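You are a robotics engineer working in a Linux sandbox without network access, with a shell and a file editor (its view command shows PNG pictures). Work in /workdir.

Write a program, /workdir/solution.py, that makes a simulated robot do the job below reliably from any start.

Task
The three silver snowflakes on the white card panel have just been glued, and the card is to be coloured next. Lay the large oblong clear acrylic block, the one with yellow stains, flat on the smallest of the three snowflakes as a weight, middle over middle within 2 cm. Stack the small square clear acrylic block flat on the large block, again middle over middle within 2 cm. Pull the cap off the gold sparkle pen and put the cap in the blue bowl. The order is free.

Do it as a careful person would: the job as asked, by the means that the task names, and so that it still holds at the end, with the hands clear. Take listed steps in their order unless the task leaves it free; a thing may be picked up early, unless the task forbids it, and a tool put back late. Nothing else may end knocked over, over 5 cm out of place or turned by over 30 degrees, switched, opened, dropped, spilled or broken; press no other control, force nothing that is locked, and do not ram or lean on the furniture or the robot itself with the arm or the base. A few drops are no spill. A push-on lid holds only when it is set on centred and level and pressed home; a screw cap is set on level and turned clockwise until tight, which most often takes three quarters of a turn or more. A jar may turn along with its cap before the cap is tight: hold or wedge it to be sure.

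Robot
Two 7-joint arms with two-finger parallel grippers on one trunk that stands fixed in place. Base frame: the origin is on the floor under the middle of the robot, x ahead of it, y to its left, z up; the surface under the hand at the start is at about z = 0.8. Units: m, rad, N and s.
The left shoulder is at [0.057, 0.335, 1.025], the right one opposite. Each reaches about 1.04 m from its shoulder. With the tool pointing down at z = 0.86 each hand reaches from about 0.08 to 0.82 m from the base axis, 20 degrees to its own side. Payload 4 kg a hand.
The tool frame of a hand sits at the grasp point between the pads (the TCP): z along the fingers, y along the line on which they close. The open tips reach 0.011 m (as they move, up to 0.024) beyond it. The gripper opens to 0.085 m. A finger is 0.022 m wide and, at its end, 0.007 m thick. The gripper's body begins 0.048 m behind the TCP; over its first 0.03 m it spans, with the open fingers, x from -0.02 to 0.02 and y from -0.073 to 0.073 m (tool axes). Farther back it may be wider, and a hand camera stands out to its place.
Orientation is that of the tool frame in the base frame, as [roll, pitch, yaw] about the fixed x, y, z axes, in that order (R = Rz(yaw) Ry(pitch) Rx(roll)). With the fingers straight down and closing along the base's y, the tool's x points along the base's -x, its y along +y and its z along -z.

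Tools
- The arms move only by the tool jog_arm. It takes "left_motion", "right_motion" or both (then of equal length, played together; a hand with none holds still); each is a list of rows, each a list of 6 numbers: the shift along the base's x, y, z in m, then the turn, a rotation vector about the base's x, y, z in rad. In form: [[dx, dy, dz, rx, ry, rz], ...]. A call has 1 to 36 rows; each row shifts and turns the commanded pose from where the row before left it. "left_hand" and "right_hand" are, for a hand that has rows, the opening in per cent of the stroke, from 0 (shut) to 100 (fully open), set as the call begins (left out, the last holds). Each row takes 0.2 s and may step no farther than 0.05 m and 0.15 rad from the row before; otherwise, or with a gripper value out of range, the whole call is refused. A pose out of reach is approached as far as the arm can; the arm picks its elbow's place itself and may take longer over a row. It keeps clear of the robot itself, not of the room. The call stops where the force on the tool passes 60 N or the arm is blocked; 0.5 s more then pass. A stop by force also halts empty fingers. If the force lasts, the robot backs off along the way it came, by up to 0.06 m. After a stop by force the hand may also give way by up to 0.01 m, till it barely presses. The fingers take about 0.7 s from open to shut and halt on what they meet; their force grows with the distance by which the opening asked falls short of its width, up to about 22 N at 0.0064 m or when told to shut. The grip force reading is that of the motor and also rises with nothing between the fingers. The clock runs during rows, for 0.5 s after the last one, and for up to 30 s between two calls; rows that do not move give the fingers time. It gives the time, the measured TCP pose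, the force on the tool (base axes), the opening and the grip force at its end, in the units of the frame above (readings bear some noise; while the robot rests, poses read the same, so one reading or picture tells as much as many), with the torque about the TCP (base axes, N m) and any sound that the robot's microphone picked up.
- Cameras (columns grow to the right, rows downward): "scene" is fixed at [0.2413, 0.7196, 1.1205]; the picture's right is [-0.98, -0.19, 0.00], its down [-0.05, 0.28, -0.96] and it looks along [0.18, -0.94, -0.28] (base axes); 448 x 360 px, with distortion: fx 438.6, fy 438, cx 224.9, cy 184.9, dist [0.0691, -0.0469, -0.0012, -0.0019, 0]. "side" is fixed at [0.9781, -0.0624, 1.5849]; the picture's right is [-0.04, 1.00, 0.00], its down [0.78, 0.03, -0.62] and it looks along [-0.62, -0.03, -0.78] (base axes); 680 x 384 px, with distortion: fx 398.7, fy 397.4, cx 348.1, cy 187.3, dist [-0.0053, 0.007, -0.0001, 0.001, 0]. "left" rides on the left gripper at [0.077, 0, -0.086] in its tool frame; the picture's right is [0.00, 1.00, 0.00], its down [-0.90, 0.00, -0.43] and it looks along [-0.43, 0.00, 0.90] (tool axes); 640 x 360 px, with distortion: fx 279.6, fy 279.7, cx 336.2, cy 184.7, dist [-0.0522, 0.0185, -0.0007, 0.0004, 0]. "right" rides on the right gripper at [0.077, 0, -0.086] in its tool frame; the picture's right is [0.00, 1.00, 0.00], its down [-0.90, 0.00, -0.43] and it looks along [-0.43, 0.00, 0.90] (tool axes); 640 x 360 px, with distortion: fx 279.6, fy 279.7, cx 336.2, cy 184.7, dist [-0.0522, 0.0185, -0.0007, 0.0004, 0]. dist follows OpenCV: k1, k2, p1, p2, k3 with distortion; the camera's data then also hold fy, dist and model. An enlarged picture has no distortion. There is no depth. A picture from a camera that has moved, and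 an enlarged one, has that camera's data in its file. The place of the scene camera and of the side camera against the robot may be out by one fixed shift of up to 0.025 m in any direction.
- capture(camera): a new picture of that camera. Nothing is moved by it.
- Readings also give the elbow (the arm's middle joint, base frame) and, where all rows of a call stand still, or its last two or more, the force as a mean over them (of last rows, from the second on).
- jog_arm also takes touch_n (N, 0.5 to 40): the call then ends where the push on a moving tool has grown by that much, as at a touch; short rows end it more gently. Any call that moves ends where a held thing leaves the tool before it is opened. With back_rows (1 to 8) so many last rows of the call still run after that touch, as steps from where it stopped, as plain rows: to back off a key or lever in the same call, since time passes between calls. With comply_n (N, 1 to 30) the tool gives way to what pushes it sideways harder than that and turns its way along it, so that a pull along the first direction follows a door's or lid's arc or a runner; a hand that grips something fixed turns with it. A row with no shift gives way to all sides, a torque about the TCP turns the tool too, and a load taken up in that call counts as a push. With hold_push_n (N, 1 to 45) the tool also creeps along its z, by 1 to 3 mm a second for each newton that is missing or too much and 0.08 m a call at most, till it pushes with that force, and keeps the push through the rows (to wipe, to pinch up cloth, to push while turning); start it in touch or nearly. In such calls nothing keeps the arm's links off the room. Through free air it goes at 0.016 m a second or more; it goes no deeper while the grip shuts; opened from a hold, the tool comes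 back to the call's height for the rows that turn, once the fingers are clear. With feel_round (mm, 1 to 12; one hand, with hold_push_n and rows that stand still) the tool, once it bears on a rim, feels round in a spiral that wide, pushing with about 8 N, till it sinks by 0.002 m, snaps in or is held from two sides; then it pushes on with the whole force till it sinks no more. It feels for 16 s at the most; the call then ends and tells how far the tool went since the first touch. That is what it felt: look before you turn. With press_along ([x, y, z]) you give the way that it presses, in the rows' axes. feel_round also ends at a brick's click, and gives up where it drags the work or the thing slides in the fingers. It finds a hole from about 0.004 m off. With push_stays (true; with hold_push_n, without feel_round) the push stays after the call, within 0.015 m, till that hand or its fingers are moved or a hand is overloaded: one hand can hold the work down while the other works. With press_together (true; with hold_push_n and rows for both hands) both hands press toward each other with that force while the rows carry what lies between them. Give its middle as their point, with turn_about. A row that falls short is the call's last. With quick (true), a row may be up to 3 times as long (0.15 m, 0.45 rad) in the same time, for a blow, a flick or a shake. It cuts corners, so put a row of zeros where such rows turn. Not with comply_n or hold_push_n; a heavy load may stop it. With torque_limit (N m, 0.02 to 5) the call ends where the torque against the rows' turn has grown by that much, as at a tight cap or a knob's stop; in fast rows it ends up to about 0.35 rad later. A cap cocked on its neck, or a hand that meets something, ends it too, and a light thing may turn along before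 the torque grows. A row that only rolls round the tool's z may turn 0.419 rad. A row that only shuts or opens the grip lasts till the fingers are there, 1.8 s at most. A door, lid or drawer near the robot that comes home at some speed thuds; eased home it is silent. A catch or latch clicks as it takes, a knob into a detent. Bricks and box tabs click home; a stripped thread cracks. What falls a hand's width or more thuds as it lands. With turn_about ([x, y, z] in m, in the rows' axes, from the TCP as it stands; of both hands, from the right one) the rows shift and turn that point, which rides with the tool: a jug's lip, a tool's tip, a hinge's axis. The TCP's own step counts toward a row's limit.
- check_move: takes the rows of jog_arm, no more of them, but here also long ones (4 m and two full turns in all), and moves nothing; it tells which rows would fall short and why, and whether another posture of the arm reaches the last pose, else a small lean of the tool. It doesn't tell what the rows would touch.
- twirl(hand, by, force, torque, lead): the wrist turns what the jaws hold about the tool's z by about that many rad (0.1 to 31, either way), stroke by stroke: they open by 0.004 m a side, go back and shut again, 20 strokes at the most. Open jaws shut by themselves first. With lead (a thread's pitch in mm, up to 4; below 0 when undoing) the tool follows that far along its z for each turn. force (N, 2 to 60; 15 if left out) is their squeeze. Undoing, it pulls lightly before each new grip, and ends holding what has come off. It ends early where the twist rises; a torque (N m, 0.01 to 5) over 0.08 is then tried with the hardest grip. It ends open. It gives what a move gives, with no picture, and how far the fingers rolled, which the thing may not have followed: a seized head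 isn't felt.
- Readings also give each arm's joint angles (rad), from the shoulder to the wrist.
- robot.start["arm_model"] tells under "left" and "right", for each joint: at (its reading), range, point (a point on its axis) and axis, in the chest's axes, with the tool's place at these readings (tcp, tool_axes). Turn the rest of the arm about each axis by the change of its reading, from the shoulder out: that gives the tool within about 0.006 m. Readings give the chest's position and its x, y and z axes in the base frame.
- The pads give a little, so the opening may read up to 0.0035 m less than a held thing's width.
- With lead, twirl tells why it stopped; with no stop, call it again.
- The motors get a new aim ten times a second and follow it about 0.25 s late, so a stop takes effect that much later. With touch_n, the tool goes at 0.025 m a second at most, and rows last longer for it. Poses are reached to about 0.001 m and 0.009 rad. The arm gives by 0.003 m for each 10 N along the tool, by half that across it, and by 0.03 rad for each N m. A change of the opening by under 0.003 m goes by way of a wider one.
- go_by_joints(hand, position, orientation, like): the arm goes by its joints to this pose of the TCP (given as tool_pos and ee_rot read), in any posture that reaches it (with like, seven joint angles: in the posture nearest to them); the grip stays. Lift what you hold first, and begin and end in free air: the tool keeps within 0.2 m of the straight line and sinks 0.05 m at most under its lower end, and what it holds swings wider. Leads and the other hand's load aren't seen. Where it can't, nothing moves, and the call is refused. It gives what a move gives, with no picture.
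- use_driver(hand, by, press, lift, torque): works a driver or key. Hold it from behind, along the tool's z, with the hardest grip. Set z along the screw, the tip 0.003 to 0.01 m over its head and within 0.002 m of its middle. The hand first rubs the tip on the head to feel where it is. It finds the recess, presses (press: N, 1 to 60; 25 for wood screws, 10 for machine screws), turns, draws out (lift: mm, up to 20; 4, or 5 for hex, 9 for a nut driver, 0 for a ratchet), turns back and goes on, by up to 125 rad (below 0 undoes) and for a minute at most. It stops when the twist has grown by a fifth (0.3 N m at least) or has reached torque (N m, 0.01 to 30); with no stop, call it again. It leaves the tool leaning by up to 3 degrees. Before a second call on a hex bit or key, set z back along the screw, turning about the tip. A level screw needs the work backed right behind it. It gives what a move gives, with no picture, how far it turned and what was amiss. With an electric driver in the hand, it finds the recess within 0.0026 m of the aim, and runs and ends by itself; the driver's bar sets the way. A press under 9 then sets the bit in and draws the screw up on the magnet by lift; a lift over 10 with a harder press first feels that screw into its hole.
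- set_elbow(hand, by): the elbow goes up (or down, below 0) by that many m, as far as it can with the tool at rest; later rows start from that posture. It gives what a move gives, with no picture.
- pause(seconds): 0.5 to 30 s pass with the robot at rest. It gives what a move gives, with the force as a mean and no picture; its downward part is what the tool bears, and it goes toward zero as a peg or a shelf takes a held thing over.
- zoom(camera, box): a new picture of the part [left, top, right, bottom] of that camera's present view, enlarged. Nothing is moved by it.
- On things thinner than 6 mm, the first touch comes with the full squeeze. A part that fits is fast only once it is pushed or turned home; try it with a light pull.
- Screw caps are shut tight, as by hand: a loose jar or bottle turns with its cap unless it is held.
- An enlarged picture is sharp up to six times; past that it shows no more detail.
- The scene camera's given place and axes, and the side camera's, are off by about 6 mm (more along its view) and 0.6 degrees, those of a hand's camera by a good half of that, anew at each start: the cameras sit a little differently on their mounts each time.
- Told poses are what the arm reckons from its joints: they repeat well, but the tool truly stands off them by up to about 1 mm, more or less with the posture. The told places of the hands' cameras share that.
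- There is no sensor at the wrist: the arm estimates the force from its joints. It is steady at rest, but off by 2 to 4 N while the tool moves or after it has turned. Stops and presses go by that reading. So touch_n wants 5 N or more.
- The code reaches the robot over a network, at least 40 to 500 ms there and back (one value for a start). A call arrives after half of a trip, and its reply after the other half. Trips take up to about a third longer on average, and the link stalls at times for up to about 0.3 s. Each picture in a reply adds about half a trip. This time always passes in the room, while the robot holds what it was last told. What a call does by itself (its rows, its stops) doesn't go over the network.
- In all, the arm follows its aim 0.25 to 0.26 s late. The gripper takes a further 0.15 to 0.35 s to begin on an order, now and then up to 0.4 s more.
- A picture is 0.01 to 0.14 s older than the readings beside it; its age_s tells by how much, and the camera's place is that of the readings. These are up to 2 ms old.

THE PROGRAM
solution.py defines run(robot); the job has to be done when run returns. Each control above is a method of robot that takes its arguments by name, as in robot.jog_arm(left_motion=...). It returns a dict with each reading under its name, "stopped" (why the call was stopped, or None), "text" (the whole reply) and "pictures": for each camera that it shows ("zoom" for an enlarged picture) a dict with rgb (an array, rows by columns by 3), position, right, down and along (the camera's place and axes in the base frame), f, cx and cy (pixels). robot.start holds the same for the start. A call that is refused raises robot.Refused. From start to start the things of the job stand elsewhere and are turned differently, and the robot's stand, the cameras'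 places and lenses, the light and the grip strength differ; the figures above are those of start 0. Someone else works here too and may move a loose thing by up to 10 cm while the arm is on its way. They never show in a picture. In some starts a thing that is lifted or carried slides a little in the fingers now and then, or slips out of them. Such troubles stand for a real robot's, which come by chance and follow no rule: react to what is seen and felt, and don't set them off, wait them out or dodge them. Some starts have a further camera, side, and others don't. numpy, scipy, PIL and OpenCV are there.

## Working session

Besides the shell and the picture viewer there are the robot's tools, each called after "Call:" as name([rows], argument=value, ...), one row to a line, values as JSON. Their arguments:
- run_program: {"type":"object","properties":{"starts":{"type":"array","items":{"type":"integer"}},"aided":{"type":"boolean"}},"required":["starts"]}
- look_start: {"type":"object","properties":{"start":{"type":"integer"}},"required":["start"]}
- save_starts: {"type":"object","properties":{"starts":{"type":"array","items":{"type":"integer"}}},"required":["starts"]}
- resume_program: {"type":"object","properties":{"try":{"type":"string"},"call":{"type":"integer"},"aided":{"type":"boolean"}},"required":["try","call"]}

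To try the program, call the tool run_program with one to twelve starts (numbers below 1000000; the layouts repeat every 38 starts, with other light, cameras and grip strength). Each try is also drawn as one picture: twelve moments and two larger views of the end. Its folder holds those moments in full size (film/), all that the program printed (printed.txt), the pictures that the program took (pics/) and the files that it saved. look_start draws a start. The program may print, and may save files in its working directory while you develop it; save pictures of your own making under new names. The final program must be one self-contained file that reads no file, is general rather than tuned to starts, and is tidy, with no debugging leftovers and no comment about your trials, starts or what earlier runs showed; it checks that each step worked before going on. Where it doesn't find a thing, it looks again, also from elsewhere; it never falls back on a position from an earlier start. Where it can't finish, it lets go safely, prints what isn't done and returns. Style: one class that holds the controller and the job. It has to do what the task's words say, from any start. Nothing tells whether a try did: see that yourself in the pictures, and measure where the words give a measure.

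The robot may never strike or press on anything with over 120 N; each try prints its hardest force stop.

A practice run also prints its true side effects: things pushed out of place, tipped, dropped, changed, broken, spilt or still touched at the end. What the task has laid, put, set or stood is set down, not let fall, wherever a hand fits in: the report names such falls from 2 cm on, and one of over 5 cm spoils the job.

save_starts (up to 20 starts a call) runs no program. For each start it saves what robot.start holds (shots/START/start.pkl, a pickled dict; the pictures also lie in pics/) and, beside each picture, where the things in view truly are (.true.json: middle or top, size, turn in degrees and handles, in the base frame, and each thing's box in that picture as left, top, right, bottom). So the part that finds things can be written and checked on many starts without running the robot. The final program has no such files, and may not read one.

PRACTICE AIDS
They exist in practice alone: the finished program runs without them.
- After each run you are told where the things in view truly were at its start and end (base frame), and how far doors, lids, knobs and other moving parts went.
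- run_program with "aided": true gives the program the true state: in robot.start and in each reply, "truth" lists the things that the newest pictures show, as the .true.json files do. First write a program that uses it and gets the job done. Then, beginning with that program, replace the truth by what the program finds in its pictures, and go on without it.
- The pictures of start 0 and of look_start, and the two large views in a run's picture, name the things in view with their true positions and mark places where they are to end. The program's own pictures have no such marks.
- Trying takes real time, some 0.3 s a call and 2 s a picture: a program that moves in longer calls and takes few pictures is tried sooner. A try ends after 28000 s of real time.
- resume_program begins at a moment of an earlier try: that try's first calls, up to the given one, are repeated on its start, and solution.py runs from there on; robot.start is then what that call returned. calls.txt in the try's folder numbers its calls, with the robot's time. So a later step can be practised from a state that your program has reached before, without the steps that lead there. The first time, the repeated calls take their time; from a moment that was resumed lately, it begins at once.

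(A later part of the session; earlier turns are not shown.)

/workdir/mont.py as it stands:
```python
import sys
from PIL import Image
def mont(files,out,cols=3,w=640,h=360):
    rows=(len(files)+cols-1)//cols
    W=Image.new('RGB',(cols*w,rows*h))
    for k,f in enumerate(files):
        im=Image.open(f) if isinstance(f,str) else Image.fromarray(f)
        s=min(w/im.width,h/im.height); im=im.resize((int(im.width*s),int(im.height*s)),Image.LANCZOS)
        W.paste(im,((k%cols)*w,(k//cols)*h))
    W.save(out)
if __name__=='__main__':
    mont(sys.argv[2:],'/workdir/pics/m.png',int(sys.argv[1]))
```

```bash
cd /workdir && cat final.py
```

```text
"""Weights the smallest snowflake with two acrylic blocks and puts the gold pen's cap in the blue bowl.

Everything is found with the hand cameras, by matching shapes in top views of the table. A hand's
attitude is an azimuth (the way its fingers point and its camera stands out) and a lean from the vertical.
"""
import itertools
from collections import namedtuple
from functools import partial

import cv2
import numpy as np
from scipy.spatial.transform import Rotation

SIDE = {"left": 1, "right": -1}
OTHER = {"left": "right", "right": "left"}
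SHOULDER = np.array([0.057, 0.335, 1.025])
UPPER_ARM, FOREARM, HAND = 0.4208, 0.3143, 0.3095
STROKE = 0.085
LEAN = np.radians(28)  # the hand camera then looks straight down
PEN_LEAN = np.radians(33)  # leaves room between two hands that face each other
PAD_AHEAD = 0.0035  # from the TCP to the part of the leaning pads that grips a flat thing
ROOM = 0.016  # how much wider than a thing the fingers open round it
PEEK = 0.045  # the least opening that lets the camera see the ground beside a thin thing
TOUCH = 6
MOUNT_SHIFTS = np.stack(np.meshgrid(*[np.linspace(-0.0105, 0.0105, 29)] * 3), -1).reshape(-1, 3)
ENLARGED = [208, 100, 464, 244]

TABLE = 0.8
HOVER = 0.95
CARRY = 0.047  # just over the bowl's rim, so that a thing that slips does not fall far
PARK = (0.38, 0.45, 1.06)
VIEWPOINTS = [("left", 0.56, 0.22, 1.04), ("left", 0.34, 0.22, 1.06),
              ("right", 0.58, -0.1, 1.04), ("right", 0.34, -0.06, 1.06), ("right", 0.36, -0.42, 1.06)]
STANDPOINTS = [(-0.04, 0.0), (-0.04, 0.06), (-0.03, -0.06)]  # ahead and aside of a spot

SIZE = {"large": (0.084, 0.064, 0.012), "small": (0.048, 0.048, 0.010),
        "pen": (0.080, 0.011, 0.011), "cap": (0.040, 0.011, 0.011)}
SYMMETRY = {"large": 180, "small": 90, "pen": 180, "cap": 180}  # degrees
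SEAT = {"flake": TABLE + 0.004, "large": TABLE + 0.016, "bowl": TABLE + 0.0075}
BARREL_GRIP, CAP_GRIP, PULL = -0.033, 0.076, 0.06  # along the pen, from the middle of its barrel
CLOSE_ENOUGH = {"large": 0.013, "small": 0.013, "cap": 0.04}
SURE = {"large": 0.52, "small": 0.62, "pen": 0.6, "cap": 0.65, "bowl": 0.5, "flake": 0.55}
LIKELY = 0.75  # the share of a sure score that makes a match worth a closer look
ATTEMPTS = 8

Thing = namedtuple("Thing", "xy yaw score floor view", defaults=(0.0, TABLE, None))
Area = namedtuple("Area", "centre radius holes", defaults=((),))
Grasp = namedtuple("Grasp", "hand azimuth final_azimuth")


def unit(angle):
    return np.array([np.cos(angle), np.sin(angle)])


def wrap(angle, middle=0.0, period=2 * np.pi):
    return (angle - middle + period / 2) % period - period / 2 + middle


def gap(one, other):
    return np.linalg.norm(one.xy - other.xy)


def degrees(first, last, step):
    return np.radians(np.arange(first, last + step / 2, step))


def attitude(azimuth, lean):
    return Rotation.from_euler("ZY", [azimuth, -lean]).as_matrix() @ np.diag([1.0, -1.0, -1.0])


def tip_length(opening):
    """How far the finger tips reach beyond the TCP; they advance on an arc as they close."""
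    return np.sqrt(0.05715 ** 2 - (opening / 2 - 0.0049) ** 2) - 0.0324


class Job:
    def __init__(self, robot):
        self.robot = robot
        self.state = robot.start
        self.lean = dict.fromkeys(SIDE, LEAN)
        self.backdrop = dict.fromkeys(SIDE, 0)
        self.mount_shift = dict.fromkeys(SIDE, np.zeros(3))
        self.places = {}
        self.doubted = {}
        self.overview = []
        self.surveys = 0
        self.pattern = None

    # ---- The arms

    def position(self, hand):
        return np.array(self.state[hand + "_tool_pos"])

    def axes(self, hand):
        return Rotation.from_euler("xyz", self.state[hand + "_ee_rot"]).as_matrix()

    def azimuth(self, hand):
        axes = self.axes(hand)
        return np.arctan2(axes[0, 1], -axes[1, 1])

    def opening(self, hand):
        return self.state[hand + "_opening"]

    def holds(self, hand, name):
        return abs(self.opening(hand) - SIZE[name][1]) < 0.005

    def tip_drop(self, hand, opening):
        """How far the lowest corner of the fingers lies under the TCP."""
        return tip_length(opening) * np.cos(self.lean[hand]) + 0.011 * np.sin(self.lean[hand])

    def grip_height(self, hand, name, floor=TABLE):
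        return floor + 0.002 + self.tip_drop(hand, SIZE[name][1])

    @staticmethod
    def posture(hand, position, azimuth, lean=LEAN):
        """The joint angles that reach a pose with the elbow straight up."""
        side, axes = SIDE[hand], attitude(azimuth, lean)
        wrist = position - HAND * axes[:, 2] - SHOULDER * [1, side, 1]
        reach, heading = np.linalg.norm(wrist), np.arctan2(wrist[1], wrist[0])
        bend = np.arccos(np.clip((reach ** 2 - UPPER_ARM ** 2 - FOREARM ** 2) / (2 * UPPER_ARM * FOREARM), -1, 1))
        pitch = np.arccos(wrist[2] / reach) - np.arctan2(FOREARM * np.sin(bend), UPPER_ARM + FOREARM * np.cos(bend))
        tool = Rotation.from_euler("ZY", [heading, pitch + bend]).as_matrix().T @ axes
        roll, flex, twist = np.arctan2(tool[1, 2], tool[0, 2]), np.arccos(tool[2, 2]), np.arctan2(tool[2, 1], -tool[2, 0])
        return np.array([-side * heading, pitch, 0.0, bend, side * roll, flex, wrap(side * twist + np.pi)])

    def strain(self, hand, xy, z, azimuth):
        """Small for an easy pose, over 1 near a joint's end, a singular posture or the other arm's parking place."""
        _, _, _, bend, roll, flex, twist = self.posture(hand, np.r_[xy, z], azimuth)
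        limits = [(bend - 1.45) / 0.85, (flex - 1.05) / 0.8, twist / 2.4, min(SIDE[hand] * xy[1], 0) / PARK[1]]
        return np.sum(np.power(limits, 6)) + (roll / 1.8) ** 4 + (twist / 4) ** 2

    def jog(self, hand, xy=None, z=None, azimuth=None, opening=None, step=0.04, **guard):
        """Moves a hand in a straight line and tells whether it got there."""
        start = self.position(hand)
        goal = np.r_[start[:2] if xy is None else xy, start[2] if z is None else z]
        axes = attitude(self.azimuth(hand) if azimuth is None else azimuth, self.lean[hand])
        turn = Rotation.from_matrix(axes @ self.axes(hand).T).as_rotvec()
        rows = min(36, int(max(np.linalg.norm(goal - start) / step, np.linalg.norm(turn) / 0.1)) + 1)
        order = {hand + "_motion": [(np.r_[goal - start, turn] / rows).tolist()] * rows}
        if opening is not None:
            order[hand + "_hand"] = 100 * opening / STROKE
        self.state = self.robot.jog_arm(**order, **guard)
        return not self.state["stopped"] and np.linalg.norm(self.position(hand) - goal) < 0.005

    def grip(self, hand, opening):
        self.state = self.robot.jog_arm(**{hand + "_motion": [[0.0] * 6] * 4, hand + "_hand": 100 * max(opening, 0) / STROKE})

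    def rise(self, hand):
        """Takes an empty hand straight up, clear of everything on the table, and opens it there."""
        if self.position(hand)[2] < TABLE + 0.08:
            self.jog(hand, z=TABLE + 0.09, step=0.012)
        if self.position(hand)[2] < HOVER - 0.02 or self.opening(hand) < STROKE - 0.002:
            self.jog(hand, z=HOVER, opening=STROKE, step=0.015)

    def travel(self, hand, xy, z, azimuth, lean=LEAN):
        """Takes an empty hand to a pose high over the table, in an easy posture."""
        self.rise(hand)
        self.lean[hand] = lean
        goal = np.r_[xy, z]
        try:
            self.state = self.robot.go_by_joints(
                hand=hand, position=goal.tolist(), like=self.posture(hand, goal, azimuth, lean).tolist(),
                orientation=Rotation.from_matrix(attitude(azimuth, lean)).as_euler("xyz").tolist())
        except self.robot.Refused:
            self.jog(hand, xy, z, azimuth)

    def park(self, hand):
        goal = np.array(PARK) * [1, SIDE[hand], 1]
        if np.linalg.norm(self.position(hand) - goal) > 0.02:
            self.travel(hand, goal[:2], goal[2], 0.0)

    # ---- Pictures

    def look(self, hand, enlarged=False):
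        """A picture with the camera's corrected place and the layers lightness, yellowness, redness and seen."""
        if enlarged:
            view = dict(self.robot.zoom(camera=hand, box=ENLARGED)["pictures"]["zoom"])
        else:
            view = dict(self.robot.capture(camera=hand)["pictures"][hand])
            if self.opening(hand) > STROKE - 0.0003:
                self.calibrate(hand, view)
        view["position"] = view["position"] + self.axes(hand) @ self.mount_shift[hand]
        red, green, blue = np.log(view["rgb"].astype(np.float32) + 6).transpose(2, 0, 1)
        view["layers"] = np.dstack([(red + green + blue) / 3, (red + green) / 2 - blue, red - green, self.past_fingers(hand, view)])
        return view

    @staticmethod
    def project(view, points):
        offset = points - view["position"]
        depth = np.maximum(offset @ view["along"], 1e-3)
        x, y = (np.clip(offset @ view[axis] / depth, -2, 2) for axis in ("right", "down"))
        k1, k2, p1, p2, k3 = view.get("dist", np.zeros(5))
        r = x * x + y * y
        gain = 1 + r * (k1 + r * (k2 + r * k3))
        u = view["f"] * (x * gain + 2 * p1 * x * y + p2 * (r + 2 * x * x)) + view["cx"]
        v = view.get("fy", view["f"]) * (y * gain + p1 * (r + 2 * y * y) + 2 * p2 * x * y) + view["cy"]
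        return u.astype(np.float32), v.astype(np.float32)

    def calibrate(self, hand, view):
        """Finds how far the camera sits off its told place, from the outline of the open fingers."""
        self.backdrop[hand] = np.maximum(self.backdrop[hand], view["rgb"].mean(2, dtype=np.float32))
        light = cv2.GaussianBlur(np.log(self.backdrop[hand] + 8), (0, 0), 0.7)
        tip, half = tip_length(STROKE), STROKE / 2
        corners = np.array([[0.011, half + 0.006, tip], [0.011, half, tip], [-0.011, half, tip], [-0.011, half, tip - 0.025]])
        rim = np.concatenate([np.linspace(a, b, 10)[1:-1] for a, b in zip(corners, corners[1:])])
        outward = np.repeat([[1, 0, 1], [0, -1, 1], [-1, -1, 0]], 8, axis=0) * 0.00056
        samples = []
        for points in (rim + outward, rim - outward):
            points = np.r_[points, points * [1, -1, 1]] - MOUNT_SHIFTS[:, None]
            samples.append(cv2.remap(light, *self.project(view, points @ self.axes(hand).T + self.position(hand)), cv2.INTER_LINEAR))
        contrast = np.tanh(samples[0] - samples[1]).mean(1) - (np.linalg.norm(MOUNT_SHIFTS, axis=1) / 0.04) ** 2
        self.mount_shift[hand] = MOUNT_SHIFTS[contrast.argmax()]

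    def past_fingers(self, hand, view):
        """1 where the picture shows the room, 0 where it shows the hand's own fingers."""
        tip, half = tip_length(self.opening(hand)), self.opening(hand) / 2
        finger = [(tip, half, half + 0.007, 0.011), (tip - 0.02, half, half + 0.016, 0.011), (tip - 0.038, half, half + 0.024, 0.012)]
        link = [(tip - 0.04, half, half + 0.026, 0.014), (-0.052, half / 2 + 0.004, 0.073, 0.018)]
        free = np.ones(view["rgb"].shape[:2], np.uint8)
        for part, side in itertools.product((finger, link), (1, -1)):
            points = np.array([(s * x, side * y, z) for z, inner, outer, x in part for y in (inner, outer) for s in (1, -1)])
            pixels = np.stack(self.project(view, points @ self.axes(hand).T + self.position(hand)), -1)
            cv2.fillConvexPoly(free, cv2.convexHull(pixels.round().astype(np.int32)), 0)
        return cv2.erode(free, np.ones((7, 7), np.uint8)).astype(np.float32)

    def top_view(self, view, centre, z, half, pitch, yaw=0.0):
        """The layers redrawn on a level square whose rows advance along yaw, and the place of each cell."""
        steps = np.arange(-round(half / pitch), round(half / pitch) + 1) * pitch
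        xy = centre + steps[:, None, None] * unit(yaw) + steps[None, :, None] * unit(yaw + np.pi / 2)
        u, v = self.project(view, np.dstack([xy, np.full(xy.shape[:2], z)]))
        blur = max(0.4, 0.4 * pitch * view["f"] / (view["position"][2] - z))
        if view.get("blur") != blur:
            view["blur"], view["soft"] = blur, cv2.GaussianBlur(view["layers"], (0, 0), blur)
        top = cv2.remap(view["soft"], u, v, cv2.INTER_LINEAR, borderMode=cv2.BORDER_REPLICATE)
        rows, columns = view["rgb"].shape[:2]
        top[..., 3] = (top[..., 3] > 0.9) & (u > 0) & (u < columns - 1) & (v > 0) & (v < rows - 1)
        return top, xy

    @staticmethod
    def mean_over(image, pitch, along, across):
        return cv2.blur(image, [max(1, round(extent / pitch)) | 1 for extent in (across, along)])

    @staticmethod
    def read_at(image, pitch, along, across=0.0):
        return np.roll(image, (-round(along / pitch), -round(across / pitch)), (0, 1))

    def sweep(self, view, rate, area, z, margin, pitch, yaws):
        """The place and yaw within an area that a rating of top views likes best."""
        best = Thing(area.centre, 0.0)
        for yaw in yaws:
            top, xy = self.top_view(view, area.centre, z, area.radius + margin, pitch, yaw)
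            score = rate(top, pitch) * (np.linalg.norm(xy - area.centre, axis=2) <= area.radius)
            for centre, radius in area.holes:
                score *= np.linalg.norm(xy - centre, axis=2) > radius
            cell = np.unravel_index(score.argmax(), score.shape)
            if score[cell] > best.score:
                best = Thing(xy[cell], yaw, float(score[cell]))
        return best

    # ---- The things

    def dimming(self, name, top, pitch):
        """How well the ground under a block's shape is dimmed, without being tinted, along all four sides."""
        length, width, _ = SIZE[name]
        total = 0
        for turned, (near, span) in enumerate(((length / 2, width / 2), (width / 2, length / 2))):
            strip = self.mean_over(cv2.transpose(top) if turned else top, pitch, 0.006, span - 0.002)
            ahead, behind = (self.read_at(strip, pitch, s * 0.005) for s in (1, -1))
            step = ahead[..., :3] - behind[..., :3]
            edge = np.tanh(step[..., 0] / 0.16) * np.exp(-np.square(np.square(step / np.float32([0.75, 0.25, 0.12]))).sum(2))
            seen = np.minimum(ahead[..., 3], behind[..., 3]) > 0.9
            for s in (1, -1):
                mark = np.where(seen, np.maximum(s * edge, 0), 0.2)
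                side = sum(self.read_at(mark, pitch, s * (near + 0.001), k * (span / 2 - 0.001)) for k in (1, -1)) / 8
                total = total + (side.T if turned else side)
        return total

    def rate_large(self, top, pitch):
        """A dimmed oblong with an oblong yellow stain in its middle."""
        core, spot = (self.mean_over(top, pitch, *extent) for extent in ((0.02, 0.007), (0.006, 0.006)))
        beside = np.maximum(*(self.read_at(core[..., 1], pitch, 0, s * 0.013) for s in (1, -1)))
        beyond = np.maximum(*(self.read_at(spot[..., 1], pitch, s * 0.019) for s in (1, -1)))
        stain = np.tanh(np.maximum(core[..., 1] - np.maximum(beside, beyond), 0) / 0.4) * (core[..., 3] > 0.9)
        return np.sqrt(stain * self.dimming("large", top, pitch))
< truncated lines 285-448 >
...):
        """The correlation with the card's pattern over as much of it as is seen."""
        pattern, mask = self.pattern
        lace, seen = self.lace(top, pitch), top[..., 3].copy()
        over = partial(cv2.filter2D, ddepth=-1, borderType=cv2.BORDER_CONSTANT)
        count = np.maximum(over(seen, kernel=mask), 1)
        lace_sum, pattern_sum = over(lace * seen, kernel=mask), over(seen, kernel=pattern)
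        lace_spread = over(lace ** 2 * seen, kernel=mask) - lace_sum ** 2 / count
        pattern_spread = over(seen, kernel=pattern ** 2) - pattern_sum ** 2 / count
        least = 0.4 * np.sum(pattern ** 2)
        shared = over(lace * seen, kernel=pattern) - lace_sum * pattern_sum / count
        return shared / np.sqrt(np.maximum(lace_spread, least) * np.maximum(pattern_spread, least))

    def find(self, name, view, area, floor=TABLE):
        finders = {"flake": self.find_flake, "bowl": self.find_bowl, "pen": self.find_pen, "cap": self.find_cap}
        return finders.get(name, partial(self.find_block, name))(view, area, floor)._replace(floor=floor, view=view)

    # ---- Searching

    def near(self, name, other, distance):
        return name in self.places and other in self.places and gap(self.places[name], self.places[other]) < distance

    def survey(self):
        """Takes pictures of the whole table, from other viewpoints each time."""
        shift = unit(2.4 * self.surveys - 2.4) * [0.04, 0.08] * (self.surveys > 0)
        self.surveys += 1
        self.overview = []
        for hand, x, y, z in VIEWPOINTS:
            self.park(OTHER[hand])
            self.travel(hand, shift + [x, y], z, 0.0)
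            self.overview.append(self.look(hand))

    def locate(self, name):
        """Where a thing was last seen, or else its best match in a survey of the table."""
        for _ in range(3):
            if name in self.places:
                break
            if not self.overview:
                self.survey()
            holes = [(self.doubted.pop(name), 0.03)] if name in self.doubted else []
            matches = [self.find(name, view, Area(view["position"][:2], 0.34, holes)) for view in self.overview]
            best = max(matches, key=lambda thing: thing.score)
            if best.score > LIKELY * SURE[name]:
                self.places[name] = best
            else:
                self.overview = []
        if name not in self.places:
            raise LookupError(name)
        return self.places[name]

    def inspect(self, name, hand, azimuth, lean=LEAN):
        """Looks closely at where a thing was last seen. Gives it if it is still there, else notes the change.

        A block may mirror a lamp, so a look that shows nothing is repeated from other standpoints.
        """
        guess = self.places[name]
        self.park(OTHER[hand])
        for ahead, aside in STANDPOINTS:
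            self.travel(hand, guess.xy + ahead * unit(azimuth) + aside * unit(azimuth + np.pi / 2), HOVER, azimuth, lean)
            seen = self.find(name, self.look(hand), Area(guess.xy, 0.13), min(guess.floor, SEAT["flake"]))
            if name == "small" and seen.score < SURE[name] and self.near(name, "large", 0.1):
                seen = self.trace_small(self.look(hand, enlarged=True))
            if seen.score >= SURE[name]:
                self.places[name] = seen
                return seen if gap(seen, guess) < 0.025 else None
        self.doubted[name] = self.places.pop(name).xy
        self.overview = []
        return None

    def visit(self, name):
        """Brings a thing's place up to date with whichever hand gets over it most easily; gives that stance."""
        for _ in range(ATTEMPTS):
            xy = self.locate(name).xy
            hand, azimuth = min(itertools.product(SIDE, degrees(-165, 180, 15)), key=lambda stance: (
                self.strain(stance[0], xy - 0.04 * unit(stance[1]), HOVER, stance[1])
                + np.linalg.norm(self.position(stance[0])[:2] - xy)))
            if self.inspect(name, hand, azimuth):
                return hand, azimuth
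        raise LookupError(name)

    def lies_on(self, name, target):
        """Looks whether a thing is on or in its target."""
        hand, azimuth = self.visit(target)
        if target == "flake" and self.pattern is None:
            self.learn_pattern(self.places[target])
        if self.near(name, target, 0.06):
            self.inspect(name, hand, azimuth)
        return self.near(name, target, CLOSE_ENOUGH[name])

    # ---- Picking and placing

    def clutter(self, name, azimuth):
        """How uneven the picture is where the fingers would come down beside a thing."""
        thing = self.places[name]
        half = SIZE[name][1] / 2
        top, xy = self.top_view(thing.view, thing.xy, thing.floor + 0.006, half + 0.026, 0.001, azimuth)
        along, across = (np.abs((xy - thing.xy) @ unit(azimuth + turn)) for turn in (0, np.pi / 2))
        ground = top[(along < 0.022) & (across > half + 0.007) & (top[..., 3] > 0)][:, :3]
        return np.maximum(np.abs(ground - np.median(ground, 0)).sum(1) - 0.2, 0).mean() if len(ground) else 0.0

    def choose_grasp(self, name, target, failed):
        """The hand and the azimuths at both ends that make the easiest and roomiest way for a thing."""
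        thing, goal = self.places[name], self.places[target].xy
        options = []
        for azimuth in thing.yaw + np.radians(range(0, 360, SYMMETRY[name])):
            crowding = 10 * self.clutter(name, azimuth)
            for hand, turn in itertools.product(SIDE, degrees(-150, 150, 15)):
                final, low = azimuth + turn, TABLE + 0.07
                way = [(thing.xy + (goal - thing.xy) * k, low, azimuth + turn * k) for k in np.linspace(0, 1, 5)]
                way += [(thing.xy, HOVER, azimuth), (goal, HOVER, final), (goal - 0.09 * unit(final), low, final)]
                blame = sum(1 + (old.hand == hand and np.cos(old.azimuth - azimuth) > 0)
                            for old in failed if abs(np.cos(old.azimuth - azimuth)) > 0.9)
                cost = max(self.strain(hand, *pose) for pose in way) + 0.1 * abs(turn) + crowding + blame
                options.append((cost, Grasp(hand, azimuth, final)))
        return min(options)[1]

    def within_reach(self, name, target, grasp):
        """Asks the robot whether the whole way from over the thing to its target can be gone."""
        hand, low = grasp.hand, self.grip_height(grasp.hand, name)
        start, goal = self.places[name].xy, self.places[target].xy
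        way = [self.position(hand), [*start, low], [*start, low + CARRY],
               [*(goal - 0.09 * unit(grasp.final_azimuth)), low + CARRY], [*goal, low + CARRY], [*goal, low]]
        turns = np.outer([0, 0, grasp.final_azimuth - grasp.azimuth, 0, 0], [0, 0, 1])
        reply = self.robot.check_move(**{hand + "_motion": np.hstack([np.diff(way, axis=0), turns]).tolist()})
        return "fall short" not in reply["text"]

    def line_up(self, name, hand, azimuth, along=0.0):
        """Brings the fingers just over a thing and looks once more that it lies between them."""
        thing, low = self.places[name], self.grip_height(hand, name)
        azimuth = wrap(thing.yaw, azimuth, np.radians(SYMMETRY[name]))
        aim = thing.xy + (along - PAD_AHEAD) * unit(azimuth)
        self.jog(hand, aim, low + 0.065, azimuth, opening=max(SIZE[name][1] + ROOM, PEEK))
        if not self.jog(hand, aim, low + 0.03, step=0.004, touch_n=TOUCH):
            return False
        if thing.floor == SEAT["large"]:
            return True
        seen = self.find(name, self.look(hand), Area(thing.xy, 0.03), thing.floor)
        return seen.score > LIKELY * SURE[name] and gap(seen, thing) < 0.006

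    def close_on(self, name, hand):
        """Lowers the open fingers round a thing, stopping at any touch, and grips it if they got deep enough."""
        width, height = SIZE[name][1:]
        floor = SEAT["large"] if name == "small" and self.near(name, "large", 0.06) else TABLE
        xy = self.position(hand)[:2]
        if self.opening(hand) > width + ROOM + 0.003:
            self.grip(hand, width + ROOM)
        if not self.jog(hand, xy, self.grip_height(hand, name), step=0.004, touch_n=TOUCH):
            touched = self.position(hand)[2] - self.tip_drop(hand, self.opening(hand))
            if touched > floor + height - 0.003:
                return False
            self.jog(hand, xy, self.grip_height(hand, name, max(touched, TABLE)))
        self.grip(hand, width - 0.012)
        return self.holds(hand, name)

    def lift(self, name, hand):
        self.jog(hand, z=self.grip_height(hand, name) + CARRY, step=0.012)
        return self.holds(hand, name)

    def let_go(self, name, hand):
        self.grip(hand, SIZE[name][1] + ROOM)
        self.rise(hand)

    def pick(self, name, target):
        """Lifts a thing to the carrying height and gives the grasp that holds it."""
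        failed = []
        for _ in range(ATTEMPTS):
            self.locate(name)
            grasp = self.choose_grasp(name, target, failed)
            hand = grasp.hand
            if not self.inspect(name, hand, grasp.azimuth):
                continue
            if not (self.within_reach(name, target, grasp) and self.line_up(name, hand, grasp.azimuth)
                    and self.close_on(name, hand)):
                failed.append(grasp)
            elif self.lift(name, hand):
                return grasp
            self.let_go(name, hand)
        return None

    def carry(self, name, target, grasp):
        """Brings a held thing over its target, stopping short to see that the target lies still."""
        hand, ahead = grasp.hand, unit(grasp.final_azimuth)
        for extra in (0, -0.025, 0.05, 0, -0.05):
            known = self.places[target]
            self.jog(hand, known.xy - (SIZE[name][0] / 2 + 0.05 + extra) * ahead, azimuth=grasp.final_azimuth, step=0.02)
            if not self.holds(hand, name):
                return False
            seen = self.find(target, self.look(hand), Area(known.xy, 0.13), known.floor)
            if seen.score > SURE[target]:
                if gap(seen, known) < 0.009:
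                    break
                self.places[target] = seen
        return self.jog(hand, self.places[target].xy - PAD_AHEAD * ahead, step=0.02) and self.holds(hand, name)

    def lower(self, name, hand, floor):
        """Eases a held thing down to a floor without pressing on it; tells whether nothing was in the way."""
        xy, seat = self.position(hand)[:2], self.grip_height(hand, name, floor) + 0.001
        if not self.jog(hand, xy, seat + 0.012, step=0.004, touch_n=TOUCH):
            return False
        self.jog(hand, xy, seat, step=0.0006, touch_n=TOUCH - 1)
        return True

    def place(self, name, target, grasp):
        """Sets a held thing down on its target and notes where it left the hand."""
        hand = grasp.hand
        for _ in range(3):
            seated = self.carry(name, target, grasp) and self.lower(name, hand, SEAT[target])
            if seated or not self.lift(name, hand):
                break
        else:
            self.lower(name, hand, TABLE)
        azimuth = self.azimuth(hand)
        self.places[name] = self.places[name]._replace(
            xy=self.position(hand)[:2] + PAD_AHEAD * unit(azimuth), yaw=azimuth, floor=SEAT[target] if seated else TABLE)
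        self.let_go(name, hand)

    def put(self, name, target):
        """Puts a thing on or in its target until a look shows it there."""
        for _ in range(ATTEMPTS):
            if self.lies_on(name, target):
                return True
            grasp = self.pick(name, target)
            if grasp is None:
                return False
            self.place(name, target, grasp)
        return self.lies_on(name, target)

    # ---- The pen

    def pull_cap(self, holder):
        """With the barrel held on the table, the other hand draws the cap off along it and leaves it lying."""
        puller, azimuth = OTHER[holder], self.azimuth(holder)
        ahead, low = unit(azimuth), self.position(holder)[2]
        barrel = self.position(holder)[:2] + (PAD_AHEAD - BARREL_GRIP) * ahead
        grip = barrel + (CAP_GRIP + PAD_AHEAD) * ahead
        self.travel(puller, grip + 0.15 * ahead, HOVER, azimuth + np.pi, PEN_LEAN)
        self.jog(puller, grip + 0.06 * ahead, low + 0.06, opening=SIZE["cap"][1] + ROOM)
        if self.jog(puller, grip, low + 0.03) and self.close_on("cap", puller):
            self.jog(puller, grip + PULL * ahead, step=0.004)
            self.places["cap"] = Thing(self.position(puller)[:2] - PAD_AHEAD * ahead, azimuth, view=self.places["pen"].view)
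        self.grip(puller, SIZE["cap"][1] + ROOM)
        self.jog(puller, z=low + 0.04, step=0.012)
        self.jog(puller, grip + 0.15 * ahead, HOVER, opening=STROKE)
        self.park(puller)

    def uncap(self):
        """Pulls the cap off until a look shows the pen's tip bare."""
        for _ in range(ATTEMPTS):
            yaw = self.locate("pen").yaw
            holder = "right" if np.sin(yaw) > 0 else "left"
            pen = self.inspect("pen", holder, yaw, PEN_LEAN)
            if not pen or np.cos(pen.yaw - yaw) < 0.9:
                continue
            if self.gold_at(pen.view, pen.xy, pen.yaw, 0.085) < 0.2:
                return True
            if self.line_up("pen", holder, yaw, BARREL_GRIP) and self.close_on("pen", holder):
                self.pull_cap(holder)
            self.let_go("pen", holder)
        return False

    # ---- The job

    def free_hands(self):
        """Sets down whatever a hand still holds and takes both hands away."""
        for hand in SIDE:
            if self.state[hand + "_gripper_force"] > 5:
                self.jog(hand, z=TABLE + self.tip_drop(hand, self.opening(hand)), step=0.002, touch_n=TOUCH)
                self.grip(hand, min(STROKE, self.opening(hand) + ROOM))
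            self.rise(hand)
        for hand in SIDE:
            self.park(hand)

    def attempt(self, step):
        try:
            return step()
        except (LookupError, self.robot.Refused) as trouble:
            print(f"Broke off a step: {trouble!r}")
            self.free_hands()
            return False

    def run(self):
        blocks = {"large block on the smallest snowflake": partial(self.put, "large", "flake"),
                  "small block on the large block": partial(self.put, "small", "large")}
        pen = {"cap off the gold pen": self.uncap, "cap in the blue bowl": partial(self.put, "cap", "bowl")}
        done = {}
        for steps in (blocks, pen, blocks):
            ready = True
            for label, step in steps.items():
                done[label] = ready = ready and self.attempt(step)
        self.free_hands()
        missing = [label for label, good in done.items() if not good]
        print("Not done: " + "; ".join(missing) if missing else "Done.")


def run(robot):
    Job(robot).run()
```

```bash
cd /workdir && sed -n 283,452p final.py
```

```text
        stain = np.tanh(np.maximum(core[..., 1] - np.maximum(beside, beyond), 0) / 0.4) * (core[..., 3] > 0.9)
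        return np.sqrt(stain * self.dimming("large", top, pitch))

    def rate_small(self, top, pitch):
        """A dimmed square that is plain inside and not dark."""
        detail = np.abs(top - self.mean_over(top, pitch, 0.012, 0.012))[..., :2].sum(2)
        grain = self.mean_over(np.minimum(detail, 0.2) * top[..., 3], pitch, 0.032, 0.032)
        shade = np.percentile(top[::4, ::4, 0], 75) - self.mean_over(top[..., 0], pitch, 0.032, 0.032)
        return self.dimming("small", top, pitch) * np.exp(-(grain / 0.09) ** 4 - (shade / 1.2) ** 6)

    def rate_outline(self, name, top, pitch):
        """The four top edges of a block show as thin lines, light or dark."""
        length, width = (extent / 2 - 0.0008 for extent in SIZE[name][:2])
        total = 0
        for turned, (near, span) in enumerate(((length, width), (width, length))):
            piece = span / 2 - 0.001
            strip = self.mean_over(cv2.transpose(top) if turned else top, pitch, 0, piece)
            light = strip[..., 0]
            bend = np.abs(2 * light - self.read_at(light, pitch, 0.001) - self.read_at(light, pitch, -0.001))
            line, band = (self.mean_over(bend, pitch, extent, 0) for extent in (0.0024, 0.004))
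            beside = np.minimum(self.read_at(band, pitch, 0.004), self.read_at(band, pitch, -0.004))
            mark = np.tanh(np.abs(line) / 0.04) * np.clip((line - beside) / (line + 0.004), 0, 1)
            mark = np.where(self.mean_over(strip[..., 3], pitch, 0.004, 0) > 0.9, mark, 0.15)
            for s in (1, -1):
                side = sum(self.read_at(mark, pitch, s * near, k * piece) for k in (-1.5, -0.5, 0.5, 1.5)) / 4
                total = total + np.sqrt(side.T if turned else side) / 4
        return total ** 2

    def find_block(self, name, view, area, floor):
        top = floor + SIZE[name][2]
        if name == "large":
            rough, play = self.sweep(view, self.rate_large, area, top, 0.06, 0.002, degrees(7.5, 180, 7.5)), 0.005
        else:
            rough, play = self.sweep(view, self.rate_small, area, (floor + top) / 2, 0.05, 0.002, degrees(7.5, 90, 7.5)), 0.012
        fine = self.sweep(view, partial(self.rate_outline, name), Area(rough.xy, play), top, 0.05, 0.0005, rough.yaw + degrees(-12, 12, 1.5))
        return fine._replace(score=rough.score ** 0.7 * fine.score ** 0.3)

    def rate_smudge(self, top, pitch):
        """The small block bears a dark smudge along half of one edge."""
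        best = 0
        for turned in (False, True):
            strip = self.mean_over(cv2.transpose(top) if turned else top, pitch, 0.002, 0.007)[..., 0]
            darker = np.minimum(self.read_at(strip, pitch, 0.0045), self.read_at(strip, pitch, -0.0045)) - strip
            mark = np.tanh(np.maximum(darker, 0) / 0.15)
            bar = np.cbrt(mark * self.read_at(mark, pitch, 0, 0.007) * self.read_at(mark, pitch, 0, -0.007))
            for along, across in itertools.product((0.0205, -0.0205), (0.01, -0.01)):
                smudge = self.read_at(bar, pitch, along, across)
                best = np.maximum(best, smudge.T if turned else smudge)
        return best

    def trace_small(self, view):
        """Over the large block the small one dims nothing; an enlarged picture shows its outline and smudge."""
        def rate(top, pitch):
            return self.rate_outline("small", top, pitch) ** 0.7 * self.rate_smudge(top, pitch) ** 0.3

        z, yaws = SEAT["large"] + SIZE["small"][2], degrees(2, 90, 2)
        anywhere = self.sweep(view, rate, Area(self.places["large"].xy, 0.06), z, 0.035, 0.0005, yaws)
        unmoved = self.sweep(view, rate, Area(self.places["small"].xy, 0.008), z, 0.035, 0.0005, yaws)
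        best = max(anywhere, unmoved._replace(score=unmoved.score + 0.08), key=lambda thing: thing.score)
        return best._replace(floor=SEAT["large"], view=view)

    def against_flanks(self, top, pitch, length):
        """How much yellower and how much darker a strip as wide as the pen is than the ground on both sides."""
        core, flank = (self.mean_over(top, pitch, length, width) for width in (0.008, 0.006))
        one, other = (self.read_at(flank, pitch, 0, s * 0.011) for s in (1, -1))
        seen = np.minimum(core[..., 3], np.minimum(one[..., 3], other[..., 3])) > 0.9
        yellower = core[..., 1] - np.maximum(one[..., 1], other[..., 1])
        darker = (one[..., 0] + other[..., 0]) / 2 - core[..., 0]
        return np.maximum(yellower, 0) * seen, np.maximum(darker, 0) * seen

    def rate_pen(self, top, pitch):
        """A gold barrel between two black bands."""
        yellower, darker = self.against_flanks(top, pitch, 0.011)
        barrel = self.mean_over(np.tanh(yellower / 0.4), pitch, 0.07, 0)
        bands = sum(self.read_at(np.tanh(darker / 0.8), pitch, s * 0.0465) for s in (1, -1)) / 2
        return np.sqrt(np.maximum(barrel * bands, 0))

    def gold_at(self, view, xy, yaw, along):
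        top, _ = self.top_view(view, xy + unit(yaw) * along, TABLE + 0.0055, 0.02, 0.0005, yaw)
        yellower, darker = self.against_flanks(top, 0.0005, 0.01)
        return (yellower + darker / 2)[len(top) // 2, len(top) // 2]

    def find_pen(self, view, area, floor):
        """The middle of the barrel, with the yaw toward the writing end."""
        z = floor + SIZE["pen"][2] / 2
        rough = self.sweep(view, self.rate_pen, area, z, 0.06, 0.002, degrees(6, 180, 6))
        pen = self.sweep(view, self.rate_pen, Area(rough.xy, 0.006), z, 0.06, 0.0005, rough.yaw + degrees(-5, 5, 1))
        return pen._replace(yaw=max((pen.yaw, pen.yaw + np.pi), key=lambda yaw: self.gold_at(view, pen.xy, yaw, 0.063)))

    def rate_cap(self, top, pitch):
        """A gold strip of the cap's length."""
        gold = np.tanh(self.against_flanks(top, pitch, 0.0125)[0] / 0.4)
        core = self.mean_over(top[..., 1], pitch, 0.008, 0.008)
        pieces = [self.read_at(gold, pitch, k * 0.0125) for k in (-1, 0, 1)]
        ends = [self.read_at(core, pitch, s * 0.0145) - self.read_at(core, pitch, s * 0.0255) for s in (1, -1)]
        return np.prod(pieces + [np.tanh(np.maximum(end, 0) / 0.4) for end in ends], axis=0) ** 0.2

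    def find_cap(self, view, area, floor):
        """The loose cap; the pen and the large block's stain are as gold, so they are left out."""
        holes = list(area.holes)
        if "pen" in self.places:
            pen = self.places["pen"]
            holes += [(pen.xy + unit(pen.yaw) * along, 0.009) for along in np.arange(-0.04, 0.085, 0.01)]
        if "large" in self.places:
            holes.append((self.places["large"].xy, 0.025))
        z = floor + SIZE["cap"][2] / 2
        rough = self.sweep(view, self.rate_cap, area._replace(holes=holes), z, 0.035, 0.002, degrees(10, 180, 10))
        return self.sweep(view, self.rate_cap, Area(rough.xy, 0.005), z, 0.035, 0.0005, rough.yaw + degrees(-10, 10, 2))

    def rate_bowl(self, top, pitch):
        """A circle of the rim's size that is less red inside than outside."""
        soft = cv2.GaussianBlur(top, (0, 0), 0.002 / pitch)
        total = count = 0
        for angle in degrees(11.25, 360, 11.25):
            inner, outer = (self.read_at(soft, pitch, *(unit(angle) * radius)) for radius in (0.0505, 0.0575))
            seen = np.minimum(inner[..., 3], outer[..., 3]) > 0.9
            total = total + seen * np.tanh((outer[..., 2] - inner[..., 2]) / 0.3)
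            count = count + seen
        return total / np.maximum(count, 22)

    def find_bowl(self, view, area, floor):
        return self.sweep(view, self.rate_bowl, area, floor + 0.04, 0.065, 0.0015, [0.0])

    @staticmethod
    def lace(top, pitch):
        """How much of each spot is covered by thin strokes darker than the paper round them."""
        light = cv2.GaussianBlur(top[..., 0], (0, 0), 0.0008 / pitch)
        brush = cv2.getStructuringElement(cv2.MORPH_ELLIPSE, (round(0.013 / pitch) | 1,) * 2)
        paper = cv2.morphologyEx(cv2.medianBlur(light, round(0.005 / pitch) | 1), cv2.MORPH_CLOSE, brush)
        return cv2.GaussianBlur(np.clip((paper - light - 0.08) / 0.15, 0, 1) * top[..., 3], (0, 0), 0.0015 / pitch)

    def find_flake(self, view, area, floor):
        """The smallest of three lacy discs side by side; once the card is known, by its whole pattern."""
        if self.pattern is not None:
            return self.sweep(view, self.rate_pattern, area, SEAT["flake"], 0.11, 0.002, degrees(-45, 45, 3))
        top, xy = self.top_view(view, area.centre, SEAT["flake"], area.radius + 0.12, 0.001)
        lace = self.lace(top, 0.001)
        best = Thing(area.centre, 0.0)
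        for trio in itertools.product(*(self.lacy_discs(lace, xy, radius) for radius in (17, 24, 33))):
            score = np.cbrt(trio[0][0] * trio[1][0] * trio[2][0])
            if score > best.score and all(0 < np.linalg.norm(a[1] - b[1]) - a[2] - b[2] < 0.06 for a, b in itertools.combinations(trio, 2)):
                best = Thing(trio[0][1], 0.0, float(score))
        return best

    @staticmethod
    def lacy_discs(lace, xy, radius):
        """Score, place and radius of the best discs that are lacy all round and have a bare border; cells are 1 mm."""
        rows, columns = np.mgrid[-radius - 7:radius + 8, -radius - 7:radius + 8]
        out, sector = np.hypot(rows, columns), ((np.arctan2(rows, columns) / np.pi + 1) * 3).astype(int) % 6

        def mean(mask):
            return cv2.filter2D(lace, -1, (mask / mask.sum()).astype(np.float32))

        fill = np.mean([np.sqrt(np.clip(mean((out < radius) & (out > radius / 3) & (sector == k)), 0, 0.5)) for k in range(6)], 0) ** 2
        score = (fill - mean((out > radius + 1) & (out < radius + 6))) / (fill + 0.1)
        peaks = zip(*np.nonzero((score == cv2.dilate(score, np.ones((9, 9)))) & (score > 0.1)))
        return sorted(((score[cell], xy[cell], radius / 1000) for cell in peaks), key=lambda disc: -disc[0])[:20]

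    def learn_pattern(self, flake):
        """Keeps the look of the card round the smallest snowflake, which the blocks are going to hide."""
        top, xy = self.top_view(flake.view, flake.xy, SEAT["flake"], 0.106, 0.002)
        mask = top[..., 3] * (np.linalg.norm(xy - flake.xy, axis=2) < 0.106)
        lace = self.lace(top, 0.002)
        self.pattern = ((lace - lace[mask > 0].mean()) * mask, mask)

    def rate_pattern(self, top, pitch):
        """The correlation with the card's pattern over as much of it as is seen."""
        pattern, mask = self.pattern
        lace, seen = self.lace(top, pitch), top[..., 3].copy()
        over = partial(cv2.filter2D, ddepth=-1, borderType=cv2.BORDER_CONSTANT)
```

```bash
cd /workdir && cat dev_tail.py; cat ev.py; cat show.py; cat brief.sh; ls runs/
```

```text
# ---- DEV
import pickle, time
np.set_printoptions(precision=4, suppress=True, linewidth=200)
NAMES={'large':'large acrylic block','small':'small acrylic block','cap':'gold pen cap','pen':'gold sparkle pen','bowl':'blue sorting bowl','flake':'small silver snowflake'}
class Spy:
    def __init__(s, robot, log):
        s.r=robot; s.start=robot.start; s.Refused=robot.Refused; s.truth={}; s.log=log; s.note(robot.start); s.n=0
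    def note(s, rep):
        for t in rep.get('truth') or []:
            o=s.truth.get(t['name'])
            if o and 'centre' in t and np.linalg.norm(np.array(o['centre'])-t['centre'])>.003: s.log('      truth',t['name'],o['centre'],o['yaw'],'->',t['centre'],t['yaw'],t.get('tilt'))
            s.truth[t['name']]=t
    def __getattr__(s, k):
        def call(**kw):
            s.n+=1
            try: rep=getattr(s.r,k)(**kw)
            except s.Refused as e:
                s.log('  !! REFUSED',k,e); raise
            s.note(rep)
            if k in('jog_arm','go_by_joints'):
                h=kw.get('hand') or ('left' if 'left_motion' in kw else 'right')
                extra={a:b for a,b in rep.items() if not (a.startswith(('left_','right_','chest','truth','text','pict','stopped','time')) or 'allow' in a)}
                s.log(f"  {s.n} t{rep['time_s']} {k[:3]} {h}",rep[h+'_tool_pos'],'F',rep[h+'_contact_force'],'w',rep[h+'_opening'],rep[h+'_gripper_force'],'q',np.round(rep[h+'_joint angles'],1).tolist(),(rep['stopped'] or '')[:90],extra or '')
                if k=='go_by_joints' and np.abs(np.array(rep[h+'_joint angles'])-kw['like']).max()>.5: s.log('  !! posture',np.round(kw['like'],1))
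            if k=='check_move' and 'every row is in reach' not in rep['text']: s.log('  !! check',rep['text'][:400])
            return rep
        return call
class Dev(Job):
    def __init__(s, robot):
        s.f=open('log.txt','w'); s.k=0
        super().__init__(Spy(robot, s.log))
    def log(s,*a): print(*a,file=s.f,flush=True)
    def look(s, hand, enlarged=False):
        v=super().look(hand, enlarged); v['k']=s.k; v['truth']=dict(s.robot.truth)
        pickle.dump(dict({a:b for a,b in v.items() if a!='layers'},free=v['layers'][...,3]>0,hand=hand,state={a:b for a,b in s.state.items() if a not in('pictures','truth','arm_model')}),open(f'view_{s.k:03d}.pkl','wb')); s.k+=1
        return v
    def err(s,name,r):
        t=r.view['truth'].get(NAMES[name])
        if not t: return ''
        c=np.array(t['centre'][:2])
        if name=='pen': c=c-.017*unit(r.yaw)
        return 'err %s'%np.round((r.xy-c)*1000,1)
    def find(s,name,view,area,floor=TABLE):
        t=time.time(); r=super().find(name,view,area,floor)
        s.log(f"FIND {name} v{view['k']} r{area.radius} score {r.score:.2f}",r.xy,round(np.degrees(r.yaw)),s.err(name,r),f'{time.time()-t:.1f}s'); return r
    def trace_small(s,view):
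        t=time.time(); r=super().trace_small(view)
        s.log(f"TRACE small v{s.k-1}",f'score {r.score:.2f} {r.xy} {s.err("small",r)} {time.time()-t:.1f}s'); return r
    def gold_at(s,view,xy,yaw,along):
        r=super().gold_at(view,xy,yaw,along)
        if along>.08: s.log('GOLD %.2f'%r)
        return r
    def clutter(s,name,az):
        r=super().clutter(name,az); s.log('  clutter',name,round(np.degrees(az)),round(r,3)); return r
    def choose_grasp(s,name,target,failed):
        r=super().choose_grasp(name,target,failed); s.log('GRASP',name,r.hand,np.degrees(r[1:]).round(),'failed',len(failed)); return r
    def lies_on(s,name,target):
        r=super().lies_on(name,target); s.log('LIES',name,target,r); return r
    def survey(s):
        s.log('SURVEY'); super().survey(); s.log('mount',s.mount_shift)
def run(robot):
    j=Dev(robot); j.run(); print('calls',j.robot.n,'views',j.k,'surveys',j.surveys,'t',j.state['time_s'])
import pickle,glob,re,numpy as np,sys,collections
import final
from final import Job,Area,unit,wrap
from vis0 import NAMES
np.set_printoptions(precision=1,suppress=True,linewidth=200)
class R: start={}
J=Job(R)
def prep(v):
    v=dict(v); r,g,b=np.log(v['rgb'].astype(np.float32)+6).transpose(2,0,1)
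    v['layers']=np.dstack([(r+g+b)/3,(r+g)/2-b,r-g,v['free'].astype(np.float32)]); return v
def new(pattern):
    for f in sorted(glob.glob(pattern+'/view_*.pkl')):
        v=pickle.load(open(f,'rb')); z=v['position'][2]
        v['tag']='zoom' if 'dist' not in v else 'far' if z>1.1 else 'hover' if z>1.03 else 'low'; v['file']=f; yield v
def old(): return pickle.load(open('old_views.pkl','rb'))
def visible(v,t,half): return J.top_view(v,np.array(t['centre'][:2]),t['centre'][2],half,.002)[0][...,3].mean()
if __name__=='__main__':
    n=sys.argv[1]; Rr=collections.defaultdict(list)
    vs=[v for v in old() if v['tag'] in('survey','card','start','large_high','large_low','small_high','small_low','large_laid','small_short','small_laid','pen_high','cap_high')] if sys.argv[2]=='old' else new(sys.argv[2])
    for v in vs:
        if v['tag']=='zoom' or NAMES[n] not in v['truth']: continue
        v=prep(v); t=v['truth'][NAMES[n]]; c=np.array(t['centre'][:2]); wide=v['position'][2]>1.1
        if t['foot_top_z'][0]>.81: c=c+9
        cen=v['position'][:2]+v['along'][:2]*.3*wide; rad=.34 if wide else .13
        r=J.find(n,v,Area(cen,rad),.804 if t['foot_top_z'][0]>.803 and t['foot_top_z'][0]<.81 else .8)
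        e=np.linalg.norm(r.xy-c)*1000; vis=visible(v,t,.03) if np.linalg.norm(c-cen)<rad else 0
        k='ok' if e<20 else 'MISS' if vis>.97 else 'false'
        if k=='ok' and vis<.97: k='part'
        ey=abs(np.degrees(wrap(r.yaw-np.radians(t['yaw']),0,np.pi if n=='large' else np.pi/2)))
        if k=='MISS' or (k=='false' and r.score>.55) or (k=='ok' and (r.score<.55 or (not wide and (e>5 or ey>4)))): print(k,v['file'],v['tag'],round(r.score,2),r.xy*1000,c*1000,round(ey))
        Rr[('wide' if wide else v['tag'] if k!='false' else 'near',k)].append([r.score*100,min(e,999),ey])
    for k,r in sorted(Rr.items()): print(n,str(k).ljust(28),len(r),'min',np.min(r,0),'med',np.median(r,0),'max',np.max(r,0))
import sys,pickle
from mont import mont
d=sys.argv[1]; ks=[int(k) for k in sys.argv[2].split(',')]; cols=int(sys.argv[3]) if len(sys.argv)>3 else 3
mont([pickle.load(open(f'runs/{d}/view_{k:03d}.pkl','rb'))['rgb'] for k in ks],'pics/m.png',cols,640,360)
#!/bin/bash
# brief.sh RUN : one digest per try
for d in runs/$1_start*; do echo "== $d: $(tr '\n' ' ' < $d/printed.txt | cut -c1-160)"; grep -E '^(GRASP|LIES|SURVEY|TRACE)|!!|left the tool|REFUSED' $d/log.txt | sed -E 's/failed 0//; s/\[|\]//g; s/ +/ /g; s/GRASP/G/; s/LIES/L/; s/TRACE small v[0-9]+ score ([0-9.]+).*/T\1/; s/^ ([0-9]+) t.*left the tool.*/SLIP@\1/' | cut -c1-110 | tr '\n' '|'; echo; done
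003_start0
004_start0
005_start0
006_start1
006_start2
006_start3
006_start4
006_start5
006_start6
006_start7
006_start8
007_start0
008_start1
008_start2
008_start6
008_start7
009_start1
009_start12
009_start13
009_start14
009_start15
009_start7
010_start10
010_start11
010_start16
010_start3
010_start4
010_start5
010_start8
010_start9
011_start17
011_start18
011_start19
011_start20
011_start21
011_start22
011_start23
012_start17
013_start17
014_start17
015_start43
015_start51
015_start60
015_start66
016_start17
016_start24
016_start25
016_start26
016_start27
016_start28
```

```bash
cd /workdir && python3 show.py 016_start28 29,30,31,35,37,54 2
```

```text
(no output)
```

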